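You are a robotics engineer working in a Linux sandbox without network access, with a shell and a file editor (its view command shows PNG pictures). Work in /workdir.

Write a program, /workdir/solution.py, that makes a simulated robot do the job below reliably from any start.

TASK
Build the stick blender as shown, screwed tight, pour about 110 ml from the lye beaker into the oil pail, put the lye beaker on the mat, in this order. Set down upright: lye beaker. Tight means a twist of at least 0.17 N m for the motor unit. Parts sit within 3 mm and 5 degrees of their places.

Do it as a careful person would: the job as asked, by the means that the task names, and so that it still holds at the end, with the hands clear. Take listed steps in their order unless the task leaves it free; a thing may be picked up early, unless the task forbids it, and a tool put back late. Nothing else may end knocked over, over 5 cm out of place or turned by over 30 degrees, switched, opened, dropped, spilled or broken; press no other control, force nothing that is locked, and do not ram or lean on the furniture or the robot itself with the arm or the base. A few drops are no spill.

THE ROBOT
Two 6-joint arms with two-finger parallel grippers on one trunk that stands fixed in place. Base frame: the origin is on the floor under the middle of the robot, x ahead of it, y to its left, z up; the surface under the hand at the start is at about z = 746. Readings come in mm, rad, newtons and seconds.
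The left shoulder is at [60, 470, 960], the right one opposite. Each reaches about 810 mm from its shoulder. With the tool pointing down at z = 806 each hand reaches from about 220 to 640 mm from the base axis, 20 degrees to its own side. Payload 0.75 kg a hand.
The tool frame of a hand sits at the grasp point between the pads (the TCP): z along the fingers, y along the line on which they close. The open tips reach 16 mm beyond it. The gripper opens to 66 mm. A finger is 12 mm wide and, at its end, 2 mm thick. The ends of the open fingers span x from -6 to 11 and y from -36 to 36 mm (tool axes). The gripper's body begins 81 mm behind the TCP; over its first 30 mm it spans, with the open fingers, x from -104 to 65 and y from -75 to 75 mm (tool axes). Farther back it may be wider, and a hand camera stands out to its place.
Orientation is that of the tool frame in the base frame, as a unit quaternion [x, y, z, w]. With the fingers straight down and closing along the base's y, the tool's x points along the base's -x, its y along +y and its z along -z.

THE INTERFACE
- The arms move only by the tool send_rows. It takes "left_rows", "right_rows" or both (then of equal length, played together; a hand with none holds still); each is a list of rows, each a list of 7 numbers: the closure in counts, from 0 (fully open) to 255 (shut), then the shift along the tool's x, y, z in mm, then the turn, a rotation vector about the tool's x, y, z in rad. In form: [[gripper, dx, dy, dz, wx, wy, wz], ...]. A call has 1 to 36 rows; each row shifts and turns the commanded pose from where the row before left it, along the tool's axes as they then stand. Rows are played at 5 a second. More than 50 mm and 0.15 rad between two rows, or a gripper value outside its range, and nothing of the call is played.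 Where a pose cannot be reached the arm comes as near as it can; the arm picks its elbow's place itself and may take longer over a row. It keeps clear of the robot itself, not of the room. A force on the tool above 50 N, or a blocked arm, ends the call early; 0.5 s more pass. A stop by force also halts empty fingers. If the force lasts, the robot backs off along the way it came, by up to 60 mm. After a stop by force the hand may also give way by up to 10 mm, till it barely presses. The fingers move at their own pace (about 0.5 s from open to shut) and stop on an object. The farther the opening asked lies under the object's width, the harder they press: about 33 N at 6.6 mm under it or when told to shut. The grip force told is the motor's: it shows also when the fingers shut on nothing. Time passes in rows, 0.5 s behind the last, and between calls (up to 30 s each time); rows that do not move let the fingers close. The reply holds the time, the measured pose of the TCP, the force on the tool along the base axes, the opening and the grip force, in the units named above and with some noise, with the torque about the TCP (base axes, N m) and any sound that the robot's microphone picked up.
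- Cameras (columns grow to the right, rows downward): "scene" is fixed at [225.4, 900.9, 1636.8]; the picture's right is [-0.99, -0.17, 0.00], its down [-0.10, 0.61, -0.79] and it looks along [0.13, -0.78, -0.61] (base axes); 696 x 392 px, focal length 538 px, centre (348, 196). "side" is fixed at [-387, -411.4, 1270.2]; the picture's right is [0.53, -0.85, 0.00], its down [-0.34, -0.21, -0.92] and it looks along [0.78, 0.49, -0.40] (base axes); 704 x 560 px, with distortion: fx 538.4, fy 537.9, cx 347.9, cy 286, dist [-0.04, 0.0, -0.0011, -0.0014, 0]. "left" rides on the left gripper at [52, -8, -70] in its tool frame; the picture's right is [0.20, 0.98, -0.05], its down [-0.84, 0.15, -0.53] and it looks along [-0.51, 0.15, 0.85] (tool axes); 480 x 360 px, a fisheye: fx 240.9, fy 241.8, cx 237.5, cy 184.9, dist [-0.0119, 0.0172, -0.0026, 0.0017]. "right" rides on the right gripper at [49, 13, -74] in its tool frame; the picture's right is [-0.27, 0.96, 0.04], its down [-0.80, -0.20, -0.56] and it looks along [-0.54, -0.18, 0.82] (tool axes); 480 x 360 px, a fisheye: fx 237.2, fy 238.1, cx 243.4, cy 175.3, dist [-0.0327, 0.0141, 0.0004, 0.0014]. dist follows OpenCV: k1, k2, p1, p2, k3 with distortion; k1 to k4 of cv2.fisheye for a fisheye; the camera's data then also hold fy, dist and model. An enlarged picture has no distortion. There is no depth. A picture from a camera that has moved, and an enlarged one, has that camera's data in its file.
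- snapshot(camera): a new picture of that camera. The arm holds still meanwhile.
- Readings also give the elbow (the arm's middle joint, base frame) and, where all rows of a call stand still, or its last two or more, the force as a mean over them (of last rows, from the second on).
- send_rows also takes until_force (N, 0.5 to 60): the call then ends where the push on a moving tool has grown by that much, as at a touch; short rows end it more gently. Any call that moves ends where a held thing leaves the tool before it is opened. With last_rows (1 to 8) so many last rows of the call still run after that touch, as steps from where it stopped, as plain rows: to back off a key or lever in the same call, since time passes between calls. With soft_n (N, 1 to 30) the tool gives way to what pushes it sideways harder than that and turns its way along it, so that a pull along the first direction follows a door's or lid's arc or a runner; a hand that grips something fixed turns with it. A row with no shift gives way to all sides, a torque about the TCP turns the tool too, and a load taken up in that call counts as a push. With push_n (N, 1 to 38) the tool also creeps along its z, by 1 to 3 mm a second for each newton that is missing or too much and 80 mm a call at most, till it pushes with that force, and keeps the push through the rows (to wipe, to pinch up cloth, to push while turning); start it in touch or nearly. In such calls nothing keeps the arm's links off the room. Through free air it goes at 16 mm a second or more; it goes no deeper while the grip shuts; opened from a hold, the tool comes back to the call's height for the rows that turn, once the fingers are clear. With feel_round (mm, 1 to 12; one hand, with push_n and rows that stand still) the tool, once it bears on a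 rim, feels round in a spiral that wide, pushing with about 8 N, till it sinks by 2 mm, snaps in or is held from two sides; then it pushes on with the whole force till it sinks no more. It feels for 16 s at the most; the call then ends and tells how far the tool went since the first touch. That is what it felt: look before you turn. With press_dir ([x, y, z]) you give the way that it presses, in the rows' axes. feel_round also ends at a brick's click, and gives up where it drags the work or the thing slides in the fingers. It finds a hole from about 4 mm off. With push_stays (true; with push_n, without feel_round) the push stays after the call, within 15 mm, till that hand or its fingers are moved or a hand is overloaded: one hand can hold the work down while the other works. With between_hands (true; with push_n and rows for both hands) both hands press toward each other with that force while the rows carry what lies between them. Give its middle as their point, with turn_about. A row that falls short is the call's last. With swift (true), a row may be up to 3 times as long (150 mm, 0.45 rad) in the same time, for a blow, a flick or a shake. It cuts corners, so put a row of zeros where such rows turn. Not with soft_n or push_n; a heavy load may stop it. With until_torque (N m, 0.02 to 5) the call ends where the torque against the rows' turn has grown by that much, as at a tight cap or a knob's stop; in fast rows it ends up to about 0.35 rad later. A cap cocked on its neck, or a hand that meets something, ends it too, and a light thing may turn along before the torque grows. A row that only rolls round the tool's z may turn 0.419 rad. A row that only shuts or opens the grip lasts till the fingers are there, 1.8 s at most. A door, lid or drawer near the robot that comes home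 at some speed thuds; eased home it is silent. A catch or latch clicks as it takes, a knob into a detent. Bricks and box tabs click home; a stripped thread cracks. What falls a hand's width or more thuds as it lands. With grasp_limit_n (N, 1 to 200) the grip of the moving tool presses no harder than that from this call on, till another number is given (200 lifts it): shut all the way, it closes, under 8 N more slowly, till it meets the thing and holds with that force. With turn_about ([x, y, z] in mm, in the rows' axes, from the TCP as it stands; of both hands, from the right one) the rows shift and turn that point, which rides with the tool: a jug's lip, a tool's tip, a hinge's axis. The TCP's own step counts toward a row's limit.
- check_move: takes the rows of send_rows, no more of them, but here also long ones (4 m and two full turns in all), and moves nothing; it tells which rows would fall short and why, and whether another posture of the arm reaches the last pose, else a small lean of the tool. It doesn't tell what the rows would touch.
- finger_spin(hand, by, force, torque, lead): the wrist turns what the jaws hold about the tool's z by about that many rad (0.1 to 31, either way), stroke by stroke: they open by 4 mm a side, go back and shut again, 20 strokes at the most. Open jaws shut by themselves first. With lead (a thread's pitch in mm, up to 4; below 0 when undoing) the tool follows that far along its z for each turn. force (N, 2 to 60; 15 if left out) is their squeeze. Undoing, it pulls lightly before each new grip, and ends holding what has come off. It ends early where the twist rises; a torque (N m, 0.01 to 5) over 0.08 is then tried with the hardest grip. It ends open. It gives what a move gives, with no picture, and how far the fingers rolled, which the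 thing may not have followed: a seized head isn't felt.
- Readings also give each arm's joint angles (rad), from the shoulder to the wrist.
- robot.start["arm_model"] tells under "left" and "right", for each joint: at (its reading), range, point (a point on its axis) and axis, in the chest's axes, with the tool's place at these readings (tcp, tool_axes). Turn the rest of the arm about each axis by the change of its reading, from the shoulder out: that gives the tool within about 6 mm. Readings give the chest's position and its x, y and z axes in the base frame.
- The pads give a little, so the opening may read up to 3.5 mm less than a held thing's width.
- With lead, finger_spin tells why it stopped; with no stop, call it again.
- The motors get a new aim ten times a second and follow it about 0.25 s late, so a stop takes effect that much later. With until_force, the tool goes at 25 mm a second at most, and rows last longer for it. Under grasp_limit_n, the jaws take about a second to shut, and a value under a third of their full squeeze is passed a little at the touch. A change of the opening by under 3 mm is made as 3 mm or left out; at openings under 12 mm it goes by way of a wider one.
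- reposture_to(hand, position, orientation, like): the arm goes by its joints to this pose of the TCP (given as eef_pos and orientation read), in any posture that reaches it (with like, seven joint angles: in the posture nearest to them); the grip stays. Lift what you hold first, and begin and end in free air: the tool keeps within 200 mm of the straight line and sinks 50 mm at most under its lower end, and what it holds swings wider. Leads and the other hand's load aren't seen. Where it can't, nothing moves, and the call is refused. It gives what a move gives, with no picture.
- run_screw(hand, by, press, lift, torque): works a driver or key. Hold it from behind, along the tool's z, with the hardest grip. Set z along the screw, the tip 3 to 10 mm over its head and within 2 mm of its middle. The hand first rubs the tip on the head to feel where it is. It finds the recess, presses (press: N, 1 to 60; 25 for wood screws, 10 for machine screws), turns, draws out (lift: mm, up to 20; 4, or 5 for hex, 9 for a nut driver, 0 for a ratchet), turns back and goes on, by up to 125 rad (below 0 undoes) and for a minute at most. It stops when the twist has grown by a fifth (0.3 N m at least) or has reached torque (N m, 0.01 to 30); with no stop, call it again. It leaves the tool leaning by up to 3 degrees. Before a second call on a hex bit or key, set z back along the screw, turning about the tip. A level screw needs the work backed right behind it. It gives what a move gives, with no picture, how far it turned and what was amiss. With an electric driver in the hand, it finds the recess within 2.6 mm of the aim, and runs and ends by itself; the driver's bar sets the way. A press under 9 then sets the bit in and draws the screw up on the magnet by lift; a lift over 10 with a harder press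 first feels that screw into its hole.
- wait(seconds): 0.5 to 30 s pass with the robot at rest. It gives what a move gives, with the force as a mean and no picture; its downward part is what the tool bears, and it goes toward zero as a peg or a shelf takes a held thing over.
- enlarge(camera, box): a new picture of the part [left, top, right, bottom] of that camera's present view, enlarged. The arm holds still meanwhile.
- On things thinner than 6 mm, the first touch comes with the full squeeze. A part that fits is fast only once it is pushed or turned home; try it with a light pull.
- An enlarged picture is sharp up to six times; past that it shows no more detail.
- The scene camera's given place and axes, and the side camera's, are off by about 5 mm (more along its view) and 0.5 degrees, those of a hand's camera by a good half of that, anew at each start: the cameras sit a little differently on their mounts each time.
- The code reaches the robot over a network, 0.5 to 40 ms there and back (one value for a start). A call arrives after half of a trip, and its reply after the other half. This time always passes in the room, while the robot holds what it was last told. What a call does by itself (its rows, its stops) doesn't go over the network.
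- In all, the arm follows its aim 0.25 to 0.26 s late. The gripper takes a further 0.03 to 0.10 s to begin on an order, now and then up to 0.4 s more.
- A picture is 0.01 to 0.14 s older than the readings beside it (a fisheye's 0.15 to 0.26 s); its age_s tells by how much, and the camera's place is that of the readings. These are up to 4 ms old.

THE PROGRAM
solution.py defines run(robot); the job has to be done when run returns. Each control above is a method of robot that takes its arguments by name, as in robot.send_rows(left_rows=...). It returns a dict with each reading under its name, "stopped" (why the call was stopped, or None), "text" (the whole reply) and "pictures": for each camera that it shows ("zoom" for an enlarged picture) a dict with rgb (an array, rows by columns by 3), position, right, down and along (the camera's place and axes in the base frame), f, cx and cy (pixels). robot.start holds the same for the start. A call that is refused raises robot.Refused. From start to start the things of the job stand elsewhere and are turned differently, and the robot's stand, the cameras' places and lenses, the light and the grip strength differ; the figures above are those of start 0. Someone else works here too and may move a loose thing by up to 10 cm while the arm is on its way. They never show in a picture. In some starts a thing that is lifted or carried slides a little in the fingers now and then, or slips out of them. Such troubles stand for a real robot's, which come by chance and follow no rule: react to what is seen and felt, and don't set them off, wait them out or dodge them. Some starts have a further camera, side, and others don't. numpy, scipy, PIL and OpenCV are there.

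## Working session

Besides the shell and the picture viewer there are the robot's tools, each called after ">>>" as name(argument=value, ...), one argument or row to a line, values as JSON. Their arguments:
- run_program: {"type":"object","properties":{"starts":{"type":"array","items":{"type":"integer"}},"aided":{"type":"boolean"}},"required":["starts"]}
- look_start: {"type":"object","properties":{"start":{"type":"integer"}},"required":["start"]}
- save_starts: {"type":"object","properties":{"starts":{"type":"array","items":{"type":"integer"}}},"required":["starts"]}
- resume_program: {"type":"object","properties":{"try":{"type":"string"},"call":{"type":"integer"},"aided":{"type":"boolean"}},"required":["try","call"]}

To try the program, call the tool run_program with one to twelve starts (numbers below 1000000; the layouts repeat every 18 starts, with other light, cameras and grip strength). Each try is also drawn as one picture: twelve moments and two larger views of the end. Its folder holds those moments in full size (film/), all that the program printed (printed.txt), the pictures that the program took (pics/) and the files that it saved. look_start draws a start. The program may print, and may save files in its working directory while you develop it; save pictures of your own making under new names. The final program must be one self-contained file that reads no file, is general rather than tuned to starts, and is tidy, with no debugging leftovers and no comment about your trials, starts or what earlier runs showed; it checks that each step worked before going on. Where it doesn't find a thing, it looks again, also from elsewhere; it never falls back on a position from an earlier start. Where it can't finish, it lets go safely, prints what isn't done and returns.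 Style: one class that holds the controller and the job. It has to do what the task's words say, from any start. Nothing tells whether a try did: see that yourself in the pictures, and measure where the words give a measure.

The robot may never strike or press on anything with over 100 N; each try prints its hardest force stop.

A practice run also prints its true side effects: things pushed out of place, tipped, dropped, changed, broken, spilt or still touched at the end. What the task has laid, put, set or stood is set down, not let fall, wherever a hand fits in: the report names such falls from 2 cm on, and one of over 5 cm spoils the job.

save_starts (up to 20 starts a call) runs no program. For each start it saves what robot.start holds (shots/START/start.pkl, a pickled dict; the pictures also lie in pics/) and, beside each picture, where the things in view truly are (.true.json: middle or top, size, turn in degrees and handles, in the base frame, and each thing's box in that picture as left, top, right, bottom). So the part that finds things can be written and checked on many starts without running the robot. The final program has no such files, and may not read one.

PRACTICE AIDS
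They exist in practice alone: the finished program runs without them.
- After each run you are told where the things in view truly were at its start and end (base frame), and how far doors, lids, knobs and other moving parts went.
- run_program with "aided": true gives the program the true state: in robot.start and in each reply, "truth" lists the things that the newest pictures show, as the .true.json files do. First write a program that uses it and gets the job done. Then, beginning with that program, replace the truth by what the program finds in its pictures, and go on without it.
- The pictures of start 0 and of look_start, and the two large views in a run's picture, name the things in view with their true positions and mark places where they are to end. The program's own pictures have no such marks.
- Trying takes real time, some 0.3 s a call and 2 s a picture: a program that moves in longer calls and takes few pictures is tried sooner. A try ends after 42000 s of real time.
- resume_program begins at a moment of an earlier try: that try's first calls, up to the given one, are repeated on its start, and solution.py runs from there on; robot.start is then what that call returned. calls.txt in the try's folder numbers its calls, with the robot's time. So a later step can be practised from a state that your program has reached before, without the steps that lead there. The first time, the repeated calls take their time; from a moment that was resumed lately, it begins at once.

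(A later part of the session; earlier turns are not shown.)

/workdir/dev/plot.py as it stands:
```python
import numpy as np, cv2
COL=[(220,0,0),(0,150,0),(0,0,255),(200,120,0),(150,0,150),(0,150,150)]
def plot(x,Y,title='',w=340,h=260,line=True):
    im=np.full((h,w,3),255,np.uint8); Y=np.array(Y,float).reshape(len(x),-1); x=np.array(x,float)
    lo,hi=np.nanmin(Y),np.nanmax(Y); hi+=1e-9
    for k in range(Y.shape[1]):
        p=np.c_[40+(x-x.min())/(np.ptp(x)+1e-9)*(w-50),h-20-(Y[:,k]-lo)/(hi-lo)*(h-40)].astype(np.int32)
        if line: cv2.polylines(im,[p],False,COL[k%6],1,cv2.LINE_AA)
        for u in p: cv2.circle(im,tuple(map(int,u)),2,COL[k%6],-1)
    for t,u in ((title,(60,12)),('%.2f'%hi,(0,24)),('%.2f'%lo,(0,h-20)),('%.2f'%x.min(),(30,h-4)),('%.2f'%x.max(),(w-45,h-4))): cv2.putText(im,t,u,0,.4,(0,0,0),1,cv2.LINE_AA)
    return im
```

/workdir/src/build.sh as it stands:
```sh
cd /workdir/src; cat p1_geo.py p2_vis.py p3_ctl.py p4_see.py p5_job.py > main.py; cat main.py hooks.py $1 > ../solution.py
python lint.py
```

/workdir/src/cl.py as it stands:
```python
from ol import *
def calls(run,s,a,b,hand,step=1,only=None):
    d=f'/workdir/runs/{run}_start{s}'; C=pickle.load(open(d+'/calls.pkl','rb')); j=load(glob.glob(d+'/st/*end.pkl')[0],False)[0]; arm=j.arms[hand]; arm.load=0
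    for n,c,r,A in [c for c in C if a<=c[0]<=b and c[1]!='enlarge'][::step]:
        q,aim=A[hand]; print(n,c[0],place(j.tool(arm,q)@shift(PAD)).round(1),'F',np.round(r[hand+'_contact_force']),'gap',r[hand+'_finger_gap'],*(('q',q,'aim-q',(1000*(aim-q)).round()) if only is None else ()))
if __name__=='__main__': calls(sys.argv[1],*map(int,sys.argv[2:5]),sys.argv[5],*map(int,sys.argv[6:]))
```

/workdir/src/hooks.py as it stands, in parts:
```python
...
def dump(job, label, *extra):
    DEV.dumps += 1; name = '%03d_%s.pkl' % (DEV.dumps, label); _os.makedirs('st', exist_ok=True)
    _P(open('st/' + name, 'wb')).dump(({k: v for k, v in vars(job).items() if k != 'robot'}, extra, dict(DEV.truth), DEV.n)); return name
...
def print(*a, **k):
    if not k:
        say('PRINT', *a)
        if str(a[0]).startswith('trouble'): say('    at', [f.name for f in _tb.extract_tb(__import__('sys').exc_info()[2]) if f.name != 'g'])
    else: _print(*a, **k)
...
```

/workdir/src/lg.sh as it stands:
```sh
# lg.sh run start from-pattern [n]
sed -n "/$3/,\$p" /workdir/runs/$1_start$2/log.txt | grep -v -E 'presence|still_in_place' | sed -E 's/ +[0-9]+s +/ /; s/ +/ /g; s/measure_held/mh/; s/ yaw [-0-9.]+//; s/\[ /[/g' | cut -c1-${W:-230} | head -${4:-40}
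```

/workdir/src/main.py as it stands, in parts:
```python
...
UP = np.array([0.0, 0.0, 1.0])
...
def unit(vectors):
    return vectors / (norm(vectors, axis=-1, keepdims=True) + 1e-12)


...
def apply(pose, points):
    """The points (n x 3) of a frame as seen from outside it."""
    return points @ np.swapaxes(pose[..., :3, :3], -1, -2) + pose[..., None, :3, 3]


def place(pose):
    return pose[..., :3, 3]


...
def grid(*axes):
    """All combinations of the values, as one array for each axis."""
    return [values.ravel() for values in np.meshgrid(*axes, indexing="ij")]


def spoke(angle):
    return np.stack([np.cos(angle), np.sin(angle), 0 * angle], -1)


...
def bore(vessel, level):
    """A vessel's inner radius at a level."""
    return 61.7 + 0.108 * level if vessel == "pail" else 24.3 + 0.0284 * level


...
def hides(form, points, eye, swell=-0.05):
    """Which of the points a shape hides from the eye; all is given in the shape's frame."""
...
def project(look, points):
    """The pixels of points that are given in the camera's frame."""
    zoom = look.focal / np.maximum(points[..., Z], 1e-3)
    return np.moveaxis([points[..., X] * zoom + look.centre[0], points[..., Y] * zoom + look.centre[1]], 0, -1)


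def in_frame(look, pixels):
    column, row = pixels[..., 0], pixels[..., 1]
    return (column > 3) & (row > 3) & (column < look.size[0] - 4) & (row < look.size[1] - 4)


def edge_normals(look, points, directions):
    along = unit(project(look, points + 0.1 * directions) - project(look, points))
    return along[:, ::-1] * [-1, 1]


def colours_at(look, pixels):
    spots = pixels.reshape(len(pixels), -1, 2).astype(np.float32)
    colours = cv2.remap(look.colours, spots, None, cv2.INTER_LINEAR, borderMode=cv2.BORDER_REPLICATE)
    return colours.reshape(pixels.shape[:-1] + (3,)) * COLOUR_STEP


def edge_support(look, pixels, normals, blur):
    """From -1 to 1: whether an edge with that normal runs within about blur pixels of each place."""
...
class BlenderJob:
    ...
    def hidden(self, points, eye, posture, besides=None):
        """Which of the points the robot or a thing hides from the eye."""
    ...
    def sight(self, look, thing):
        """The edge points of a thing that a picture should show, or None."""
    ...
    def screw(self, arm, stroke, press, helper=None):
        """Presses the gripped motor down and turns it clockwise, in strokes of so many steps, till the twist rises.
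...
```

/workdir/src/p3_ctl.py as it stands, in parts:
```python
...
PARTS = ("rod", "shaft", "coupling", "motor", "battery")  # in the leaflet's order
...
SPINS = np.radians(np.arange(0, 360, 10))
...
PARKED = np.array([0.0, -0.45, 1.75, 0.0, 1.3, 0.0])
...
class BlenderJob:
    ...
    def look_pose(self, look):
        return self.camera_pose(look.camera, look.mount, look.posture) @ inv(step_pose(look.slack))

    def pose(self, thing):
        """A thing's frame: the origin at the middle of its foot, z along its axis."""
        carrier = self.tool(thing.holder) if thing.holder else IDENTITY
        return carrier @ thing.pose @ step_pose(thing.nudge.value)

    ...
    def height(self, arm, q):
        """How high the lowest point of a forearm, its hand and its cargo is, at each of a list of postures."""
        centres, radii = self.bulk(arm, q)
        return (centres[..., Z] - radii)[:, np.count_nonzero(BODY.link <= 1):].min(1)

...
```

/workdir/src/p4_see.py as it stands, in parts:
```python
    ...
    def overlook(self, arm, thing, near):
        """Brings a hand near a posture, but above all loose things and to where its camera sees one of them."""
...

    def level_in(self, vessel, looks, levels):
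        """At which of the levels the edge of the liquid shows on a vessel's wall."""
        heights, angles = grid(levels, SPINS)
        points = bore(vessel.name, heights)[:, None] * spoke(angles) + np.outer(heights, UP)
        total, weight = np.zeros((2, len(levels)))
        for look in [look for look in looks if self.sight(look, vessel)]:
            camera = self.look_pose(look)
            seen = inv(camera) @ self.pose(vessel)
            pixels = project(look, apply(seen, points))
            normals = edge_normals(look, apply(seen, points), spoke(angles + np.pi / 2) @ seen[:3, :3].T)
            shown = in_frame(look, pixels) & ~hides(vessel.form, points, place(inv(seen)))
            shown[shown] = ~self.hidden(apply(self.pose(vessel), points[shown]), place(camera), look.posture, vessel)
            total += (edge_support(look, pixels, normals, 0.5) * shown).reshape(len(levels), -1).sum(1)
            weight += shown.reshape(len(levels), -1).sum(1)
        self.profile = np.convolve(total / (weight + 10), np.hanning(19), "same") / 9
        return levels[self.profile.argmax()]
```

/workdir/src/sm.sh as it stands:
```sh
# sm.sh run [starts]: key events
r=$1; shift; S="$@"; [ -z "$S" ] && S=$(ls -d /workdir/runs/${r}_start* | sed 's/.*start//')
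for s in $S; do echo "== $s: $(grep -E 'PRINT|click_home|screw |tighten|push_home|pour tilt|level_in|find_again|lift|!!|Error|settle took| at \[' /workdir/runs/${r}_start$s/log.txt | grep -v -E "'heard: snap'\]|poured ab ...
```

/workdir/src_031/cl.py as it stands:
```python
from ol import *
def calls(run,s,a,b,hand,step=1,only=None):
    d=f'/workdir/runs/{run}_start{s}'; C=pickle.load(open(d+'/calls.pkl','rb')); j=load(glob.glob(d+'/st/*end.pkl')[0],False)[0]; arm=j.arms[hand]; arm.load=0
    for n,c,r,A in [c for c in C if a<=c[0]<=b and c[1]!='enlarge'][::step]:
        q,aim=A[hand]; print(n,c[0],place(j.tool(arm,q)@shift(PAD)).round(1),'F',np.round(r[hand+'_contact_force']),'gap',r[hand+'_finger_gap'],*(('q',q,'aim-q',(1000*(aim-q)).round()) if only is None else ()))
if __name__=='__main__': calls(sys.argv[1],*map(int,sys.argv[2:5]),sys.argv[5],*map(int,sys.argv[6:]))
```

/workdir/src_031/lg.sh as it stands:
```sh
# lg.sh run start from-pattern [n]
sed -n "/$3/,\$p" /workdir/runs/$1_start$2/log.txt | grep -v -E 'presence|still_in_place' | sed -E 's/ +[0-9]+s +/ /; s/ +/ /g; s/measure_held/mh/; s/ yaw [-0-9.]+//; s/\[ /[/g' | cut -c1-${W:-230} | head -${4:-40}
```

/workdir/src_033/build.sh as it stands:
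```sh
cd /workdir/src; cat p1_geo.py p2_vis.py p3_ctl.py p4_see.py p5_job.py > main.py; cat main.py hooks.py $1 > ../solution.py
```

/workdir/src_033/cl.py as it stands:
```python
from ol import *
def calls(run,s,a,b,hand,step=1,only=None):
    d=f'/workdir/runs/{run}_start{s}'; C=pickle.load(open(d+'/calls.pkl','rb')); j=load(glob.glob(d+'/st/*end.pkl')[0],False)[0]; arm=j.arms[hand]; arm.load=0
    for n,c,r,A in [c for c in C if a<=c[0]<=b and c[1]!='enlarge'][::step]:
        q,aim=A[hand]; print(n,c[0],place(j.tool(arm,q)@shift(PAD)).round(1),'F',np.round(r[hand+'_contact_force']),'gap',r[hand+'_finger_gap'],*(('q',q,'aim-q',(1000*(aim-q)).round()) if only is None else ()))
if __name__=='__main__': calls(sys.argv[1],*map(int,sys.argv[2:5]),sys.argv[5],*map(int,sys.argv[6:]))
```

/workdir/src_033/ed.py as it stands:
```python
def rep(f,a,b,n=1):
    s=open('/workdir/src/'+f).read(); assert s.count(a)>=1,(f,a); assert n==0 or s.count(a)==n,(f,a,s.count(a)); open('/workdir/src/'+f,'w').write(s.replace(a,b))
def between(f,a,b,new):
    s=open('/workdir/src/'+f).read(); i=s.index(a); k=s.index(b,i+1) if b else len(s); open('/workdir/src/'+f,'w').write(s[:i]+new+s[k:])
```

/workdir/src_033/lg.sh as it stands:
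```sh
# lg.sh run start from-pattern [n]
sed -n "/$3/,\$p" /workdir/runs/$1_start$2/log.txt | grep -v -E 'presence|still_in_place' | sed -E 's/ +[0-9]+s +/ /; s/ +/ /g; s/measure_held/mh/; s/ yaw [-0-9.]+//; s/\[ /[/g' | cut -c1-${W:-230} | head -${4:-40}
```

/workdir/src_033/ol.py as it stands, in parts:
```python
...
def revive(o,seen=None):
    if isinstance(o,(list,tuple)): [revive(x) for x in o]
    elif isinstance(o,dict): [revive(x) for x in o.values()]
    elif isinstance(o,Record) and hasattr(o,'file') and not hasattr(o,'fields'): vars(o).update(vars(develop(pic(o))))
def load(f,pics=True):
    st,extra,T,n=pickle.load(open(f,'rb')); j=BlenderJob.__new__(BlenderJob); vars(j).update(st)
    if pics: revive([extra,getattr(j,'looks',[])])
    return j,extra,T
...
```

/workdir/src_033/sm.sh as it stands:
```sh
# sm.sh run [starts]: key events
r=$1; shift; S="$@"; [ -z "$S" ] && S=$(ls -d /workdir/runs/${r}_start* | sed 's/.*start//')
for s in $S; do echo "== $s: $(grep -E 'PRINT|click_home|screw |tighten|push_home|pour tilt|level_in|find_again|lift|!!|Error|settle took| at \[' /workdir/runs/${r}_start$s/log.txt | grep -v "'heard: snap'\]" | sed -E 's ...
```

View /workdir/dev/m.png

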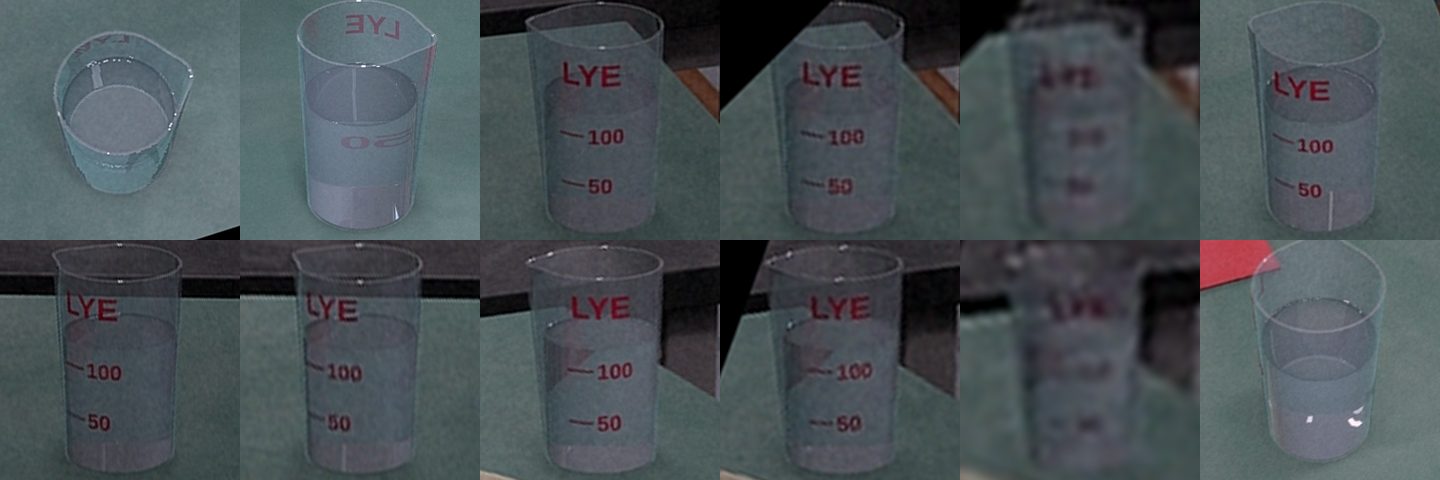

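```bash
cd /workdir/src && cat > t.py <<'E'
from ol import *
def prof(self,vessel,looks,levels):
    heights, angles = grid(levels, SPINS)
    points = bore(vessel.name, heights)[:, None] * spoke(angles) + np.outer(heights, UP); out=[]
    for look in [look for look in looks if self.sight(look, vessel)]:
        revive(look)
        camera = self.look_pose(look)
        seen = inv(camera) @ self.pose(vessel)
        pixels = project(look, apply(seen, points))
        normals = edge_normals(look, apply(seen, points), spoke(angles + np.pi / 2) @ seen[:3, :3].T)
        shown = in_frame(look, pixels) 
        shown[shown] = ~self.hidden(apply(self.pose(vessel), points[shown]), place(camera), look.posture, vessel)
        r=lambda a:a.reshape(len(levels),-1)
        e=place(inv(seen))-UP*62
        out.append((r(edge_support(look, pixels, normals, 0.5)),r(shown),r(hides(vessel.form, points, place(inv(seen)))),r(colours_at(look,pixels)[:,1]),np.arcsin(unit(e)[2]),look.camera.name))
    return out
for d in sys.argv[1:]:
    j,(t,L,lv),T=load(sorted(glob.glob(d+'/st/*level_in*'))[0],False)
    pickle.dump(prof(j,t,L,np.arange(50,90,.2)),open('/tmp/lv_'+d.split('/')[-1],'wb'))
E
(python t.py ../runs/034_start* & python t.py ../runs/036_start*; wait); cat > t2.py <<'E'
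from ol import *
lv=np.arange(50,90,.2)
for f in sorted(glob.glob('/tmp/lv_*')):
    D=pickle.load(open(f,'rb')); o=''
    for mode in range(3):
        S=W=0
        for s,sh,hid,a,el,n in D:
            red=cv2.dilate((a>np.median(a)+6).astype(np.uint8),np.ones((21,3)))>0
            ok=sh&(~hid|(mode==2))&(~red|(mode==0)); S=S+(s*ok).sum(1); W=W+ok.sum(1)
        p=np.convolve(S/(W+10+(mode>0)*.15*W.max()),np.hanning(11),'same')/5; i=p.argmax(); q=np.where(abs(lv-lv[i])>3,p,-1)
        o+='  %.1f %.2f/%.2f@%.0f'%(lv[i],p[i],q.max(),lv[q.argmax()])
    print(f[8:11],f[-2:],o)
E
python t2.py
```

```text
034 16   61.8 0.28/0.08@53  62.0 0.24/0.04@82  62.2 0.18/0.05@79
034 33   61.6 0.28/0.11@65  61.6 0.22/0.09@65  62.0 0.20/0.08@65
034 37   63.0 0.39/0.10@58  63.2 0.16/0.06@59  63.4 0.18/0.05@89
034 38   63.8 0.14/0.08@61  63.8 0.11/0.06@61  62.4 0.12/0.07@59
034 39   62.8 0.36/0.06@66  62.8 0.28/0.05@66  62.6 0.23/0.07@66
034 40   61.8 0.48/0.10@65  61.8 0.36/0.08@65  62.0 0.34/0.09@59
034 43   61.6 0.20/0.07@89  61.6 0.16/0.03@59  61.6 0.14/0.05@69
034 45   63.2 0.33/0.20@60  63.2 0.22/0.15@60  63.2 0.21/0.13@60
034 46   62.2 0.45/0.08@59  62.2 0.36/0.07@59  62.2 0.31/0.10@59
034 47   62.2 0.31/0.08@76  62.2 0.24/0.05@65  62.2 0.18/0.08@65
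034 48   61.6 0.26/0.09@54  61.6 0.20/0.04@65  61.8 0.19/0.05@59
034 50   62.6 0.48/0.11@66  62.6 0.38/0.09@66  62.6 0.35/0.12@66
036 16   62.0 0.34/0.11@53  62.0 0.26/0.05@57  62.0 0.19/0.05@56
036 38   62.0 0.20/0.08@65  62.0 0.16/0.06@65  61.8 0.13/0.08@89
036 43   61.4 0.23/0.07@89  61.4 0.19/0.03@64  61.4 0.15/0.04@77
036 51   62.4 0.26/0.10@65  62.4 0.21/0.08@65  62.2 0.20/0.08@65
036 52   61.8 0.32/0.10@75  61.8 0.24/0.04@65  62.0 0.19/0.04@59
036 53   62.0 0.22/0.12@59  61.8 0.18/0.09@59  61.8 0.15/0.08@59
036 54   61.6 0.21/0.18@65  61.6 0.17/0.15@65  61.6 0.17/0.10@65
036 55   63.0 0.31/0.18@60  63.0 0.19/0.09@66  62.8 0.18/0.10@66
036 56   62.4 0.25/0.10@59  62.4 0.20/0.08@59  62.2 0.17/0.08@59
036 59   86.4 0.12/0.11@63  62.8 0.09/0.07@85  62.6 0.11/0.06@86
036 60   62.4 0.30/0.06@65  62.4 0.25/0.05@65  62.4 0.28/0.09@65
036 62   62.4 0.41/0.10@65  62.4 0.29/0.09@65  62.4 0.28/0.12@65
```

```bash
cd /workdir/src && cat > e.py <<'E'
from ed import *
between('p4_see.py','    def level_in',None,'''    def level_in(self, vessel, looks, levels):
        """At which of the levels the edge of the liquid shows on a vessel's wall."""
        heights, angles = grid(levels, SPINS)
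        points = bore(vessel.name, heights)[:, None] * spoke(angles) + np.outer(heights, UP)
        total, weight = np.zeros((2, len(levels)))
        for look in [look for look in looks if self.sight(look, vessel)]:
            camera = self.look_pose(look)
            seen = inv(camera) @ self.pose(vessel)
            pixels = project(look, apply(seen, points))
            normals = edge_normals(look, apply(seen, points), spoke(angles + np.pi / 2) @ seen[:3, :3].T)
            if vessel.name == "beaker":  # it is clear, but for its red print
                redness = colours_at(look, pixels)[:, 1].reshape(len(levels), -1)
                covered = cv2.dilate(np.uint8(redness > np.median(redness) + 6), np.ones((41, 3))).ravel() > 0
            else:
                covered = hides(vessel.form, points, place(inv(seen)))
            shown = in_frame(look, pixels) & ~covered
            shown[shown] = ~self.hidden(apply(self.pose(vessel), points[shown]), place(camera), look.posture, vessel)
            total += (edge_support(look, pixels, normals, 0.5) * shown).reshape(len(levels), -1).sum(1)
            weight += shown.reshape(len(levels), -1).sum(1)
        support = np.convolve(total / (weight + 0.15 * weight.max() + 10), np.hanning(19), "same")
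        if vessel.name == "beaker":  # and is unlikely to hold far more than the dose
            support *= np.linspace(1, 0.5, len(levels))
        self.profile = support / 9
        return levels[support.argmax()]

''')
E
python e.py; sh build.sh; cat > t.py <<'E'
from ol import *
j,(t,L,lv),T=load(sorted(glob.glob('../runs/036_start59/st/*level_in*'))[0]); print(j.level_in(t,L,lv))
j.floor=0; j.travel=lambda a,q:print(q,j.height(a,q[None]))
for n in PARTS: j.overlook(j.arms['left'],j.things[n],PARKED)
E
python t.py
```

```text
LINT unused {'profile'}
62.600000000000094
[-0.15 -0.2   1.82 -0.39  1.17  0.65] [314.26]
[ 0.02 -0.41  1.83 -0.04  1.64  0.27] [341.61]
[-0.2  -0.2   2.15 -0.67  1.33  0.65] [218.5]
[ 0.04 -0.34  2.15 -0.52  1.34  1.32] [254.24]
[-0.   -0.29  1.87 -0.23  1.44  0.72] [304.85]
```

>>> run_program(
  starts=[16,38,43,51,52,53,54,55,56,59,60,62],
  aided=true,
)

```text
start 16: the program ran to its end; ended at 1051 s after 874 calls; force stops 0; side effects: none; picture: runs/037_start16/film.png
truly, at the start (base frame, mm): beater rod middle [316.0, 199.0, 816.0], turned -10.0 degrees; blender shaft middle [393.0, 161.0, 813.0], turned 2.0 degrees; drive coupling middle [369.0, 48.0, 751.0], turned -1.0 degrees; motor unit middle [563.0, 105.0, 769.0], turned -168.0 degrees; battery pack middle [340.0, -23.0, 766.0], turned 139.0 degrees; lye beaker middle [380.0, -250.0, 789.0], turned -158.0 degrees; oil pail middle [537.0, -255.0, 789.0], turned 119.0 degrees; mat top [496.0, -380.0, 744.0], turned -96.0 degrees
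truly, at the end (base frame, mm): beater rod middle [513.0, -30.0, 840.0], turned -51.0 degrees; blender shaft middle [514.0, -30.0, 829.0], turned -163.0 degrees; drive coupling middle [513.0, -30.0, 916.0], turned 42.0 degrees; motor unit middle [514.0, -30.0, 953.0], turned -127.0 degrees; battery pack middle [514.0, -30.0, 1031.0], turned -152.0 degrees; lye beaker middle [499.0, -379.0, 792.0], turned -168.0 degrees; oil pail middle [537.0, -255.0, 789.0], turned 119.0 degrees; mat top [496.0, -380.0, 744.0], turned -96.0 degrees

start 38: the program ran to its end; ended at 894 s after 724 calls; force stops 0; side effects: none; picture: runs/037_start38/film.png
truly, at the start (base frame, mm): beater rod middle [248.0, 30.0, 809.0], turned 85.0 degrees; blender shaft middle [503.0, 218.0, 806.0], turned -123.0 degrees; drive coupling middle [537.0, -5.0, 747.0], turned 113.0 degrees; motor unit middle [309.0, 206.0, 764.0], turned 104.0 degrees; battery pack middle [432.0, 126.0, 761.0], turned -83.0 degrees; lye beaker middle [227.0, -91.0, 784.0], turned 21.0 degrees; oil pail middle [417.0, -188.0, 785.0], turned -153.0 degrees; mat top [445.0, -343.0, 740.0], turned -85.0 degrees
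truly, at the end (base frame, mm): beater rod middle [396.0, 4.0, 833.0], turned -145.0 degrees; blender shaft middle [397.0, 4.0, 822.0], turned -78.0 degrees; drive coupling middle [396.0, 4.0, 906.0], turned 128.0 degrees; motor unit middle [397.0, 4.0, 942.0], turned 169.0 degrees; battery pack middle [397.0, 4.0, 1018.0], turned -27.0 degrees; lye beaker middle [448.0, -345.0, 787.0], turned -69.0 degrees; oil pail middle [417.0, -188.0, 785.0], turned -153.0 degrees; mat top [445.0, -343.0, 740.0], turned -85.0 degrees

start 43: the program ran to its end; ended at 1113 s after 905 calls; force stops 0; side effects: none; picture: runs/037_start43/film.png
truly, at the start (base frame, mm): beater rod middle [285.0, 263.0, 807.0], turned 43.0 degrees; blender shaft middle [498.0, 362.0, 804.0], turned 1.0 degrees; drive coupling middle [389.0, 90.0, 747.0], turned 75.0 degrees; motor unit middle [474.0, 96.0, 763.0], turned -47.0 degrees; battery pack middle [406.0, 253.0, 760.0], turned 118.0 degrees; lye beaker middle [343.0, -202.0, 785.0], turned 110.0 degrees; oil pail middle [275.0, -1.0, 785.0], turned -21.0 degrees; mat top [433.0, -373.0, 740.0], turned -92.0 degrees
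truly, at the end (base frame, mm): beater rod middle [425.0, -23.0, 830.0], turned 74.0 degrees; blender shaft middle [425.0, -23.0, 820.0], turned 131.0 degrees; drive coupling middle [424.0, -23.0, 902.0], turned -178.0 degrees; motor unit middle [425.0, -23.0, 936.0], turned -21.0 degrees; battery pack middle [425.0, -23.0, 1010.0], turned 129.0 degrees; lye beaker middle [432.0, -371.0, 788.0], turned 70.0 degrees; oil pail middle [275.0, -1.0, 785.0], turned -21.0 degrees; mat top [433.0, -373.0, 740.0], turned -92.0 degrees

start 51: the program ran to its end; ended at 977 s after 789 calls; force stops 0; side effects: none; picture: runs/037_start51/film.png
truly, at the start (base frame, mm): beater rod middle [546.0, -11.0, 830.0], turned 59.0 degrees; blender shaft middle [323.0, 207.0, 827.0], turned 141.0 degrees; drive coupling middle [416.0, 262.0, 762.0], turned -117.0 degrees; motor unit middle [266.0, 44.0, 780.0], turned -90.0 degrees; battery pack middle [481.0, 192.0, 777.0], turned 88.0 degrees; lye beaker middle [242.0, -172.0, 799.0], turned 98.0 degrees; oil pail middle [384.0, -118.0, 799.0], turned -86.0 degrees; mat top [404.0, -324.0, 754.0], turned -100.0 degrees
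truly, at the end (base frame, mm): beater rod middle [445.0, 24.0, 856.0], turned 21.0 degrees; blender shaft middle [444.0, 24.0, 844.0], turned -19.0 degrees; drive coupling middle [445.0, 24.0, 936.0], turned 123.0 degrees; motor unit middle [444.0, 24.0, 975.0], turned -90.0 degrees; battery pack middle [444.0, 24.0, 1058.0], turned 158.0 degrees; lye beaker middle [408.0, -324.0, 802.0], turned 68.0 degrees; oil pail middle [384.0, -118.0, 799.0], turned -86.0 degrees; mat top [404.0, -324.0, 754.0], turned -100.0 degrees

start 52: the program ran to its end; ended at 910 s after 752 calls; force stops 0; side effects: none; picture: runs/037_start52/film.png
truly, at the start (base frame, mm): beater rod middle [316.0, 199.0, 816.0], turned -10.0 degrees; blender shaft middle [393.0, 161.0, 813.0], turned 2.0 degrees; drive coupling middle [369.0, 48.0, 751.0], turned -1.0 degrees; motor unit middle [563.0, 105.0, 769.0], turned -168.0 degrees; battery pack middle [340.0, -23.0, 766.0], turned 139.0 degrees; lye beaker middle [380.0, -250.0, 789.0], turned -158.0 degrees; oil pail middle [537.0, -255.0, 789.0], turned 119.0 degrees; mat top [496.0, -380.0, 744.0], turned -96.0 degrees
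truly, at the end (base frame, mm): beater rod middle [513.0, -30.0, 840.0], turned -51.0 degrees; blender shaft middle [513.0, -30.0, 829.0], turned -34.0 degrees; drive coupling middle [513.0, -30.0, 916.0], turned 49.0 degrees; motor unit middle [513.0, -30.0, 953.0], turned 13.0 degrees; battery pack middle [513.0, -30.0, 1031.0], turned -150.0 degrees; lye beaker middle [498.0, -381.0, 792.0], turned -168.0 degrees; oil pail middle [537.0, -255.0, 789.0], turned 119.0 degrees; mat top [496.0, -380.0, 744.0], turned -96.0 degrees

start 53: the program ran to its end; ended at 939 s after 752 calls; force stops 0; side effects: none; picture: runs/037_start53/film.png
truly, at the start (base frame, mm): beater rod middle [314.0, 108.0, 810.0], turned -114.0 degrees; blender shaft middle [530.0, 315.0, 807.0], turned -161.0 degrees; drive coupling middle [260.0, 354.0, 746.0], turned 100.0 degrees; motor unit middle [408.0, 239.0, 763.0], turned -91.0 degrees; battery pack middle [336.0, 297.0, 760.0], turned -84.0 degrees; lye beaker middle [273.0, -288.0, 783.0], turned 44.0 degrees; oil pail middle [378.0, -95.0, 783.0], turned -172.0 degrees; mat top [423.0, -290.0, 738.0], turned -94.0 degrees
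truly, at the end (base frame, mm): beater rod middle [430.0, 61.0, 834.0], turned -74.0 degrees; blender shaft middle [430.0, 61.0, 823.0], turned -75.0 degrees; drive coupling middle [430.0, 61.0, 910.0], turned 86.0 degrees; motor unit middle [430.0, 61.0, 946.0], turned -37.0 degrees; battery pack middle [430.0, 61.0, 1025.0], turned -55.0 degrees; lye beaker middle [425.0, -289.0, 786.0], turned 30.0 degrees; oil pail middle [378.0, -95.0, 783.0], turned -172.0 degrees; mat top [423.0, -290.0, 738.0], turned -94.0 degrees

start 54: the program ran to its end; ended at 971 s after 810 calls; force stops 0; side effects: none; picture: runs/037_start54/film.png
truly, at the start (base frame, mm): beater rod middle [422.0, 267.0, 821.0], turned -65.0 degrees; blender shaft middle [326.0, 3.0, 818.0], turned 133.0 degrees; drive coupling middle [305.0, -68.0, 756.0], turned -77.0 degrees; motor unit middle [559.0, 163.0, 774.0], turned -73.0 degrees; battery pack middle [612.0, 252.0, 771.0], turned -20.0 degrees; lye beaker middle [306.0, -178.0, 793.0], turned 25.0 degrees; oil pail middle [491.0, -131.0, 794.0], turned -164.0 degrees; mat top [438.0, -331.0, 749.0], turned -104.0 degrees
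truly, at the end (base frame, mm): beater rod middle [500.0, 14.0, 846.0], turned -154.0 degrees; blender shaft middle [500.0, 14.0, 835.0], turned -45.0 degrees; drive coupling middle [500.0, 14.0, 922.0], turned -86.0 degrees; motor unit middle [500.0, 14.0, 959.0], turned -86.0 degrees; battery pack middle [500.0, 14.0, 1038.0], turned -40.0 degrees; lye beaker middle [438.0, -332.0, 796.0], turned -4.0 degrees; oil pail middle [491.0, -131.0, 794.0], turned -164.0 degrees; mat top [438.0, -331.0, 749.0], turned -104.0 degrees

start 55: the program ran to its end; ended at 1034 s after 844 calls; force stops 0; side effects: none; picture: runs/037_start55/film.png
truly, at the start (base frame, mm): beater rod middle [362.0, 162.0, 802.0], turned -54.0 degrees; blender shaft middle [550.0, 206.0, 799.0], turned 136.0 degrees; drive coupling middle [339.0, 218.0, 744.0], turned -132.0 degrees; motor unit middle [289.0, 417.0, 760.0], turned -110.0 degrees; battery pack middle [354.0, -11.0, 757.0], turned 135.0 degrees; lye beaker middle [409.0, -336.0, 782.0], turned 10.0 degrees; oil pail middle [388.0, -202.0, 782.0], turned 98.0 degrees; mat top [522.0, -365.0, 738.0], turned -84.0 degrees
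truly, at the end (base frame, mm): beater rod middle [467.0, -19.0, 824.0], turned 177.0 degrees; blender shaft middle [467.0, -19.0, 814.0], turned -67.0 degrees; drive coupling middle [467.0, -19.0, 893.0], turned 114.0 degrees; motor unit middle [467.0, -19.0, 926.0], turned -92.0 degrees; battery pack middle [467.0, -19.0, 997.0], turned -157.0 degrees; lye beaker middle [521.0, -365.0, 785.0], turned -61.0 degrees; oil pail middle [388.0, -202.0, 782.0], turned 98.0 degrees; mat top [522.0, -365.0, 738.0], turned -84.0 degrees

start 56: the program ran to its end; ended at 1018 s after 849 calls; force stops 0; side effects: none; picture: runs/037_start56/film.png
truly, at the start (base frame, mm): beater rod middle [248.0, 30.0, 809.0], turned 85.0 degrees; blender shaft middle [503.0, 218.0, 806.0], turned -123.0 degrees; drive coupling middle [537.0, -5.0, 747.0], turned 113.0 degrees; motor unit middle [309.0, 206.0, 764.0], turned 104.0 degrees; battery pack middle [432.0, 126.0, 761.0], turned -83.0 degrees; lye beaker middle [227.0, -91.0, 784.0], turned 21.0 degrees; oil pail middle [417.0, -188.0, 785.0], turned -153.0 degrees; mat top [445.0, -343.0, 740.0], turned -85.0 degrees
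truly, at the end (base frame, mm): beater rod middle [396.0, 4.0, 833.0], turned -144.0 degrees; blender shaft middle [396.0, 4.0, 822.0], turned 62.0 degrees; drive coupling middle [396.0, 4.0, 906.0], turned 165.0 degrees; motor unit middle [396.0, 4.0, 942.0], turned -36.0 degrees; battery pack middle [396.0, 4.0, 1018.0], turned -112.0 degrees; lye beaker middle [445.0, -345.0, 787.0], turned -81.0 degrees; oil pail middle [417.0, -188.0, 785.0], turned -153.0 degrees; mat top [445.0, -343.0, 740.0], turned -85.0 degrees

start 59: the program ran to its end; ended at 1029 s after 836 calls; force stops 0; side effects: none; picture: runs/037_start59/film.png
truly, at the start (base frame, mm): beater rod middle [547.0, 163.0, 819.0], turned 12.0 degrees; blender shaft middle [377.0, 418.0, 816.0], turned 173.0 degrees; drive coupling middle [287.0, 57.0, 753.0], turned -41.0 degrees; motor unit middle [352.0, 179.0, 771.0], turned 25.0 degrees; battery pack middle [435.0, 297.0, 768.0], turned 42.0 degrees; lye beaker middle [378.0, -345.0, 790.0], turned 168.0 degrees; oil pail middle [521.0, -45.0, 790.0], turned -96.0 degrees; mat top [541.0, -260.0, 746.0], turned -76.0 degrees
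truly, at the end (base frame, mm): beater rod middle [439.0, 75.0, 844.0], turned 120.0 degrees; blender shaft middle [438.0, 75.0, 833.0], turned 8.0 degrees; drive coupling middle [439.0, 75.0, 921.0], turned 2.0 degrees; motor unit middle [438.0, 75.0, 959.0], turned 18.0 degrees; battery pack middle [438.0, 75.0, 1039.0], turned -92.0 degrees; lye beaker middle [543.0, -259.0, 793.0], turned 140.0 degrees; oil pail middle [521.0, -45.0, 790.0], turned -96.0 degrees; mat top [541.0, -260.0, 746.0], turned -76.0 degrees

start 60: the program ran to its end; ended at 1140 s after 915 calls; force stops 0; side effects: none; picture: runs/037_start60/film.png
truly, at the start (base frame, mm): beater rod middle [221.0, 93.0, 812.0], turned -22.0 degrees; blender shaft middle [301.0, 182.0, 808.0], turned 154.0 degrees; drive coupling middle [522.0, -27.0, 746.0], turned 136.0 degrees; motor unit middle [382.0, 320.0, 764.0], turned -142.0 degrees; battery pack middle [254.0, 327.0, 761.0], turned -139.0 degrees; lye beaker middle [521.0, -154.0, 783.0], turned -22.0 degrees; oil pail middle [347.0, -193.0, 783.0], turned 109.0 degrees; mat top [459.0, -362.0, 739.0], turned -87.0 degrees
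truly, at the end (base frame, mm): beater rod middle [420.0, -14.0, 837.0], turned -91.0 degrees; blender shaft middle [420.0, -14.0, 825.0], turned 0.0 degrees; drive coupling middle [420.0, -14.0, 913.0], turned 128.0 degrees; motor unit middle [420.0, -14.0, 951.0], turned -92.0 degrees; battery pack middle [420.0, -14.0, 1030.0], turned -90.0 degrees; lye beaker middle [456.0, -360.0, 786.0], turned -22.0 degrees; oil pail middle [347.0, -193.0, 783.0], turned 109.0 degrees; mat top [459.0, -362.0, 739.0], turned -87.0 degrees

start 62: the program ran to its end; ended at 835 s after 670 calls; force stops 0; side effects: none; picture: runs/037_start62/film.png
truly, at the start (base frame, mm): beater rod middle [270.0, 173.0, 824.0], turned 81.0 degrees; blender shaft middle [222.0, 299.0, 821.0], turned 151.0 degrees; drive coupling middle [345.0, 517.0, 758.0], turned 26.0 degrees; motor unit middle [321.0, 320.0, 776.0], turned 86.0 degrees; battery pack middle [478.0, 336.0, 773.0], turned -147.0 degrees; lye beaker middle [373.0, -148.0, 795.0], turned -110.0 degrees; oil pail middle [453.0, 34.0, 795.0], turned 20.0 degrees; mat top [521.0, -146.0, 750.0], turned -79.0 degrees
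truly, at the end (base frame, mm): beater rod middle [435.0, 194.0, 850.0], turned 122.0 degrees; blender shaft middle [435.0, 194.0, 838.0], turned -79.0 degrees; drive coupling middle [435.0, 194.0, 928.0], turned 159.0 degrees; motor unit middle [435.0, 194.0, 966.0], turned 87.0 degrees; battery pack middle [435.0, 194.0, 1047.0], turned -147.0 degrees; lye beaker middle [522.0, -145.0, 798.0], turned -140.0 degrees; oil pail middle [453.0, 34.0, 795.0], turned 20.0 degrees; mat top [521.0, -146.0, 750.0], turned -79.0 degrees
```

```bash
cd /workdir/src && W=100 N=18 sh sm.sh 037
```

```text
== 16: 96 beaker 62.1 peak 0.16 020;185 settle took 8;275 find_again coupling [410.3 16.6 10.2] tilt 0.0;352 click True 29 at [0.1 0.1 -0.2] ;386 lift W 9.8 ;629 screw 0.10 left ((3), 26.0) 073;701 screw 0.74 left (3, 13.0) 076;782 click True 32 at [0.2 -0.2 -1.2] ;836 pour tilt 84.7 (84.6) poured 113.8 fill 119.8;874 all done;
== 38: 95 beaker 61.9 peak 0.11 020;141 settle took 8;329 find_again coupling [540. -107.5 9.9] tilt 0.0;386 click True 21 at [-0.4 -0.8 0.2] ;521 screw 0.32 left ((9), 26.0) 075;599 click False 41 at [0.6 -0.2 10.4] ;631 click True 18 at [0.5 0. 6.9] ;633 push_home True 084;683 pour tilt 84.8 (84.6) poured 116.8 fill 119.4;724 all done;
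== 43: 94 beaker 61.6 peak 0.16 020;163 short;300 trouble: something holds the left arm back;300 at ['attempt', 'mount', 'set_on', '_settle2', 'settle'];390 click True 26 at [6.9 -2.5 6.5] ;432 lift W 9.9 ;638 screw 0.12 left ((9), 26.0) 079;721 screw 0.41 right (3, 13.0) 082;808 click True 29 at [2.4 -1.6 -0.3] ;865 pour tilt 85.1 (85.3) poured 107.1 fill 118.7;905 all done;
== 51: 97 beaker 61.9 peak 0.19 020;147 settle took 11;312 click True 21 at [-0.6 0.1 0.3] ;344 lift W 9.8 ;367 settle took 9;541 screw 0.11 left ((5), 26.0) 064;613 screw 0.97 right (3, 13.0) 067;693 click True 28 at [-0.4 -0.2 -0.3] ;749 pour tilt 84.8 (85.1) poured 118.1 fill 119.4;789 all done;
== 52: 93 beaker 61.9 peak 0.17 020;303 click True 32 at [-1.2 1.4 -0.8] ;337 lift W 9.8 ;559 screw 0.27 left ((3), 26.0) 064;641 click True 19 at [0.5 0.3 -0.5] ;711 pour tilt 84.8 (84.3) poured 114.0 fill 119.4;750 short;751 short;752 all done;
== 53: 94 beaker 61.8 peak 0.13 020;300 click True 25 at [-0.1 -0.2 -0.4] ;496 screw 0.13 left ((9), 26.0) 064;573 screw 0.41 right (3, 13.0) 067;651 click True 24 at [-1.1 0.6 0.5] ;712 pour tilt 84.9 (84.5) poured 110.9 fill 119.2;752 all done;
== 54: 92 beaker 61.5 peak 0.16 020;361 click True 30 at [-0.2 1.2 -0.5] ;400 lift W 9.9 ;560 screw 0.10 left ((9), 26.0) 068;638 screw 0.32 right (3, 13.0) 071;712 click True 11 at [1. 1.1 -1.3] ;770 pour tilt 85.2 (85.2) poured 117.0 fill 118.5;810 all done;
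== 55: 94 beaker 62.8 peak 0.16 020;297 click True 20 at [1.5 -1. -0.3] ;563 screw 0.18 left ((4), 26.0) 060;594 settle took 10;648 screw 0.36 right (3, 13.0) 063;735 click True 27 at [1.2 2.6 0.3] ;802 pour tilt 84.1 (84.2) poured 108.8 fill 121.3;843 short;844 all done;
== 56: 93 beaker 62.2 peak 0.15 020;383 click True 16 at [1.1 -0.2 1.6] ;586 screw 0.15 left ((9), 26.0) 070;664 screw 0.49 right (3, 13.0) 073;748 click True 21 at [0.8 0.7 0.6] ;809 pour tilt 84.6 (84.5) poured 120.8 fill 120.0;849 all done;
== 59: 96 beaker 62.4 peak 0.10 020;307 click True 22 at [-0.5 0.4 -2.7] ;343 find_again motor [295.1 235.9 28.2] tilt 90.0;527 screw 0.16 left ((9), 26.0) 067;542 short;613 screw 0.38 left (3, 13.0) 070;655 !! send_rows stopped in row 5 (left hand): the held thing left the tool; the commanded pose is n;655 trouble: the left arm was stopped: stopped in row 5 (left hand): the held thing left the tool; t;655 at ['attempt', 'mount', 'set_on', 'travel', 'go', 'follow', 'play'];670 find_again battery [424.2 320.4 28.2] tilt 90.0;733 click True 29 at [0.4 -0.8 -0.4] ;794 pour tilt 84.4 (84.6) poured 115.2 fill 120.4;836 all done;
== 60: 93 beaker 62.4 peak 0.25 020;120 lift W 9.8 ;233 short;335 short;387 settle took 11;407 click True 33 at [0.8 0.8 1.1] ;642 screw 0.20 left ((5), 26.0) 070;668 settle took 10;731 screw 0.68 right (3, 13.0) 073;796 settle took 8;813 click True 19 at [-0.4 -0.1 -0.9] ;873 pour tilt 84.4 (84.8) poured 116.8 fill 120.4;915 all done;
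== 62: 93 beaker 62.3 peak 0.25 020;329 click True 28 at [0.2 -0.6 -0.4] ;501 screw 0.32 left ((9), 40.0) 064;572 click True 26 at [-0.2 0.1 -0.4] ;630 pour tilt 84.5 (84.8) poured 113.9 fill 120.2;670 all done;
```

```bash
cd /workdir/src && W=170 sh lg.sh 037 38 '= battery' 14; python cl.py 037 38 587 599 left 2 0; W=170 sh lg.sh 037 43 '= coupling' 26 | grep -v -E 'at \[|=====|choose'; python cl.py 037 43 295 300 left;  python cl.py 037 43 381 390 left 1 0
```

```text
533 mount =========== battery 077_mount.pkl
533 choose_grasp battery margin 6.0 left cost 0.33 pitch 0.60 q [-0.39 0.51 2.04 1.44 -0.77 -0.7 ]
564 mh 0.31 n=4 pad [0.2 -1.4 28.9] battery [398.9 0.3 320.4] tilt 0.8 | true-est [-3.6 -3.2 -0.4] tilt 1 080 foot [-1.2 0.9 39. ] 
570 mh 0.29 n=4 pad [0.2 -1.9 28. ] battery [398.8 -0.9 306.6] tilt 0.7 | true-est [-3.5 -2.9 -1.6] tilt 0 081 foot [-1.1 0. 25.2] 
580 lower 10.6 
585 mh 0.27 n=4 pad [-0. -1.2 29.8] battery [400.2 -2.7 290.2] tilt 2.3 | true-est [-3.8 -2.1 -0.2] tilt 1 082 foot [-0.9 -1.5 8.9] 
599 click_home False max F 41 at [0.6 -0.2 10.4] 
611 check_seat 0.1 battery [399.9 -1.2 281.5] tilt 0.1 | true-est [-2.5 1.3 0.5] tilt 0 083
623 lower 7.7 
629 !! send_rows None ['heard: snap']
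631 click_home True max F 18 at [0.5 0. 6.9] 
633 push_home True 084
636 check_seat -0.4 battery [398.5 -0. 281. ] tilt 0.2 | true-est [-1.1 1.2 0. ] tilt 0 085
637 pour_lye =========== 086_pour_lye.pkl
587 s [400.   -2.7 296.7] F [-5. 12. -2.] gap 52.4
589 s [400.   -4.3 296.2] F [ 3. -8. 19.] gap 52.4
591 s [399.8  -2.9 296.2] F [-2.  2. 23.] gap 52.4
593 s [399.7  -3.  296.3] F [-1. -1. 27.] gap 52.4
595 s [399.6  -2.8 296.1] F [-3.  5. 32.] gap 52.4
597 s [399.6  -3.  296. ] F [ 0. -5. 41.] gap 52.4
599 s [400.4  -3.3 296.5] F [-3.  2.  4.] gap 52.4
290 mh 0.54 n=4 pad [0.4 -0.3 13.8] coupling [428.9 -27. 213.1] tilt 1.2 | true-est [0.2 -0.2 -0.1] tilt 1 052 foot [5.6 -4.2 48.8] 
296 mh 0.54 n=4 pad [0.5 -0.5 14.1] coupling [428.9 -28.2 195.5] tilt 0.9 | true-est [0.2 -0. -0.5] tilt 1 053 foot [5.8 -5.1 31.2] 
300 PRINT trouble: something holds the left arm back
305 carry_over coupling [440. 400. 0.] 055
316 lower 0.7 
355 mh 0.44 n=4 pad [0.2 0.2 13. ] coupling [430. -24.4 213.5] tilt 1.1 | true-est [0. 1.2 0.5] tilt 1 061 foot [7.2 -1.5 49.1] 
361 mh 0.40 n=4 pad [0.1 0. 12.9] coupling [428. -25.4 199.4] tilt 1.5 | true-est [0.1 0.2 0.6] tilt 1 062 foot [5.2 -3.2 35.2] 
373 lower 6.7 
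378 mh 0.38 n=4 pad [0.4 0.1 12.9] coupling [425.5 -23.3 171. ] tilt 1.1 | true-est [0.6 0. 0. ] tilt 0 063 foot [2.6 -0.6 6.8] 
388 !! send_rows None ['heard: snap']
402 check_seat 0.4 coupling [422.2 -22.8 164.7] tilt 0.3 | true-est [0.9 0.6 0.3] tilt 5 064
432 lift W 9.9 
441 mh 0.55 n=4 pad [0. 0.4 65.1] motor [425.2 -22.1 278.4] tilt 1.0 | true-est [-0.1 -0.1 0.6] tilt 1 072 foot [2.8 1.1 80. ] 
447 mh 0.55 n=4 pad [0. 0.4 65. ] motor [424.4 -21.1 253.9] tilt 1.1 | true-est [-0.3 -0.1 0.1] tilt 1 073 foot [1.8 2.6 55.4] 
453 lower 32.9 
458 mh 0.52 n=4 pad [-0.1 0.5 65.1] motor [423.9 -25.4 231.4] tilt 0.5 | true-est [0.2 0.2 0.6] tilt 0 074 foot [0.8 -2.9 32.9] 
464 mh 0.52 n=4 pad [-0.2 0.4 65.3] motor [422.8 -21.9 252.2] tilt 0.9 | true-est [0.2 0.7 0.8] tilt 1 075 foot [0.1 1.8 53.8] 
297 s [427.  -29.7 191.3] F [ 17. -22.   2.] gap 17.5 q [-0.94  0.82  0.73 -0.01  1.26  0.09] aim-q [  4. -77.  58.  -1. -26.   3.]
298 s [426.8 -29.5 191.5] F [ 17. -22.   2.] gap 17.5 q [-0.94  0.81  0.74 -0.01  1.26  0.09] aim-q [  4. -80.  63.  -1. -28.   4.]
299 s [426.3 -27.8 191.9] F [ 13. -19.   1.] gap 17.5 q [-0.94  0.81  0.74 -0.    1.26  0.09] aim-q [  5. -79.  64.  -4. -33.   4.]
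300 s [425.7 -26.8 189.7] F [ 17. -22.   2.] gap 17.5 q [-0.94  0.81  0.76 -0.    1.26  0.09] aim-q [  5. -76.  56.  -6. -28.   4.]
381 s [422.6 -20.7 175.1] F [  7. -18.   4.] gap 18.2
382 s [425.5 -28.3 174.7] F [-7. 14.  7.] gap 18.2
383 s [423.1 -22.9 173.5] F [  8. -17.  11.] gap 18.2
384 s [422.8 -22.5 173.2] F [  8. -17.  14.] gap 18.2
385 s [424.3 -23.8 172.1] F [-7. 16. 15.] gap 18.2
386 s [422.9 -22.7 171.9] F [  8. -16.  20.] gap 18.2
387 s [423.  -22.8 171.2] F [ 1.  0. 26.] gap 18.2
388 s [422.5 -21.7 165.4] F [-1.  3. 26.] gap 18.2
389 s [423.2 -22.3 165.5] F [  6. -15.  13.] gap 18.2
390 s [430.2 -24.9 174. ] F [-10.  20.  -2.] gap 18.2
```

```bash
cd /workdir/src && cat > sc.py <<'E'
import numpy as np,glob,sys
for f in sorted(sum([glob.glob(f'/workdir/runs/{r}/screw.txt') for r in sys.argv[1:]],[])):
    R=[l.split() for l in open(f)]; R=[(float(r[0]),float(r[1]),float(r[r.index('rel')+1])) for r in R if 'rel' in r]; R=np.array(R)
    rel=(R[:,2]-R[-1,2]+180)%360-180; k=np.flatnonzero(np.diff(R[:,0])<0); k=k[0]+1 if len(k) else len(R)
    i=[n for n in range(1,k) if abs(rel[n]-rel[k-1])<9][0]
    print(f.split('/')[-2][1:].replace('_start','/'),'%.0f:'%R[i,0],' '.join('%.0f'%(100*x) for x in R[i:k,1]),'| rel %.0f'%rel[k-1],'|',' '.join('%.0f@%.0f'%(100*a,b) for a,b in zip(R[k+6:,1],rel[k+6:])))
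E
python sc.py '034_*' '037_*'
```

```text
34/33 410: 22 0 39 | rel 0 | 
34/37 380: 11 16 13 13 14 17 -2 13 15 12 17 17 19 | rel 0 | 76@0
34/39 380: 14 18 34 | rel 0 | 
34/40 340: 26 | rel 0 | 
34/43 340: 26 21 21 15 11 18 11 27 13 24 25 16 8 15 14 15 24 | rel 0 | 35@0
34/45 340: 23 17 6 10 19 9 16 21 15 20 13 19 22 20 22 4 14 | rel 0 | 39@0
34/46 420: 18 37 | rel 0 | 
34/47 390: 7 7 19 13 0 13 23 16 16 13 21 13 | rel -1 | 84@0
34/48 360: 11 18 19 21 17 19 18 23 17 14 20 21 25 10 15 | rel 0 | 28@0 43@0
34/50 370: 8 24 16 32 | rel 0 | 
37/16 340: 11 11 7 10 9 13 10 16 3 8 16 11 11 7 13 10 10 | rel 0 | 74@0
37/38 340: 32 | rel 0 | 
37/43 360: 19 10 18 14 9 12 12 3 16 23 5 11 12 14 16 | rel 0 | 41@0
37/51 420: 10 12 13 2 14 14 13 10 8 | rel 5 | 97@0
37/52 340: 12 17 25 15 14 22 19 17 27 25 29 | rel 0 | 
37/53 340: 5 16 11 13 7 11 10 21 18 18 7 15 10 6 7 17 23 | rel 0 | 41@0
37/54 370: 8 5 11 7 13 13 13 12 6 7 4 13 7 11 | rel 14 | 24@4 32@0
37/55 380: 7 16 5 13 15 27 18 10 22 18 21 23 11 | rel 0 | 36@0
37/56 340: 17 17 20 12 16 11 6 23 17 13 15 21 14 10 12 5 29 | rel 0 | 49@0
37/59 340: 24 24 18 19 14 9 19 12 20 24 24 18 16 4 4 13 18 | rel 0 | 38@0
37/60 370: 12 26 22 16 19 17 29 18 21 22 13 17 16 23 | rel 0 | 68@0
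37/62 420: 20 5 23 32 | rel 0 | 
```

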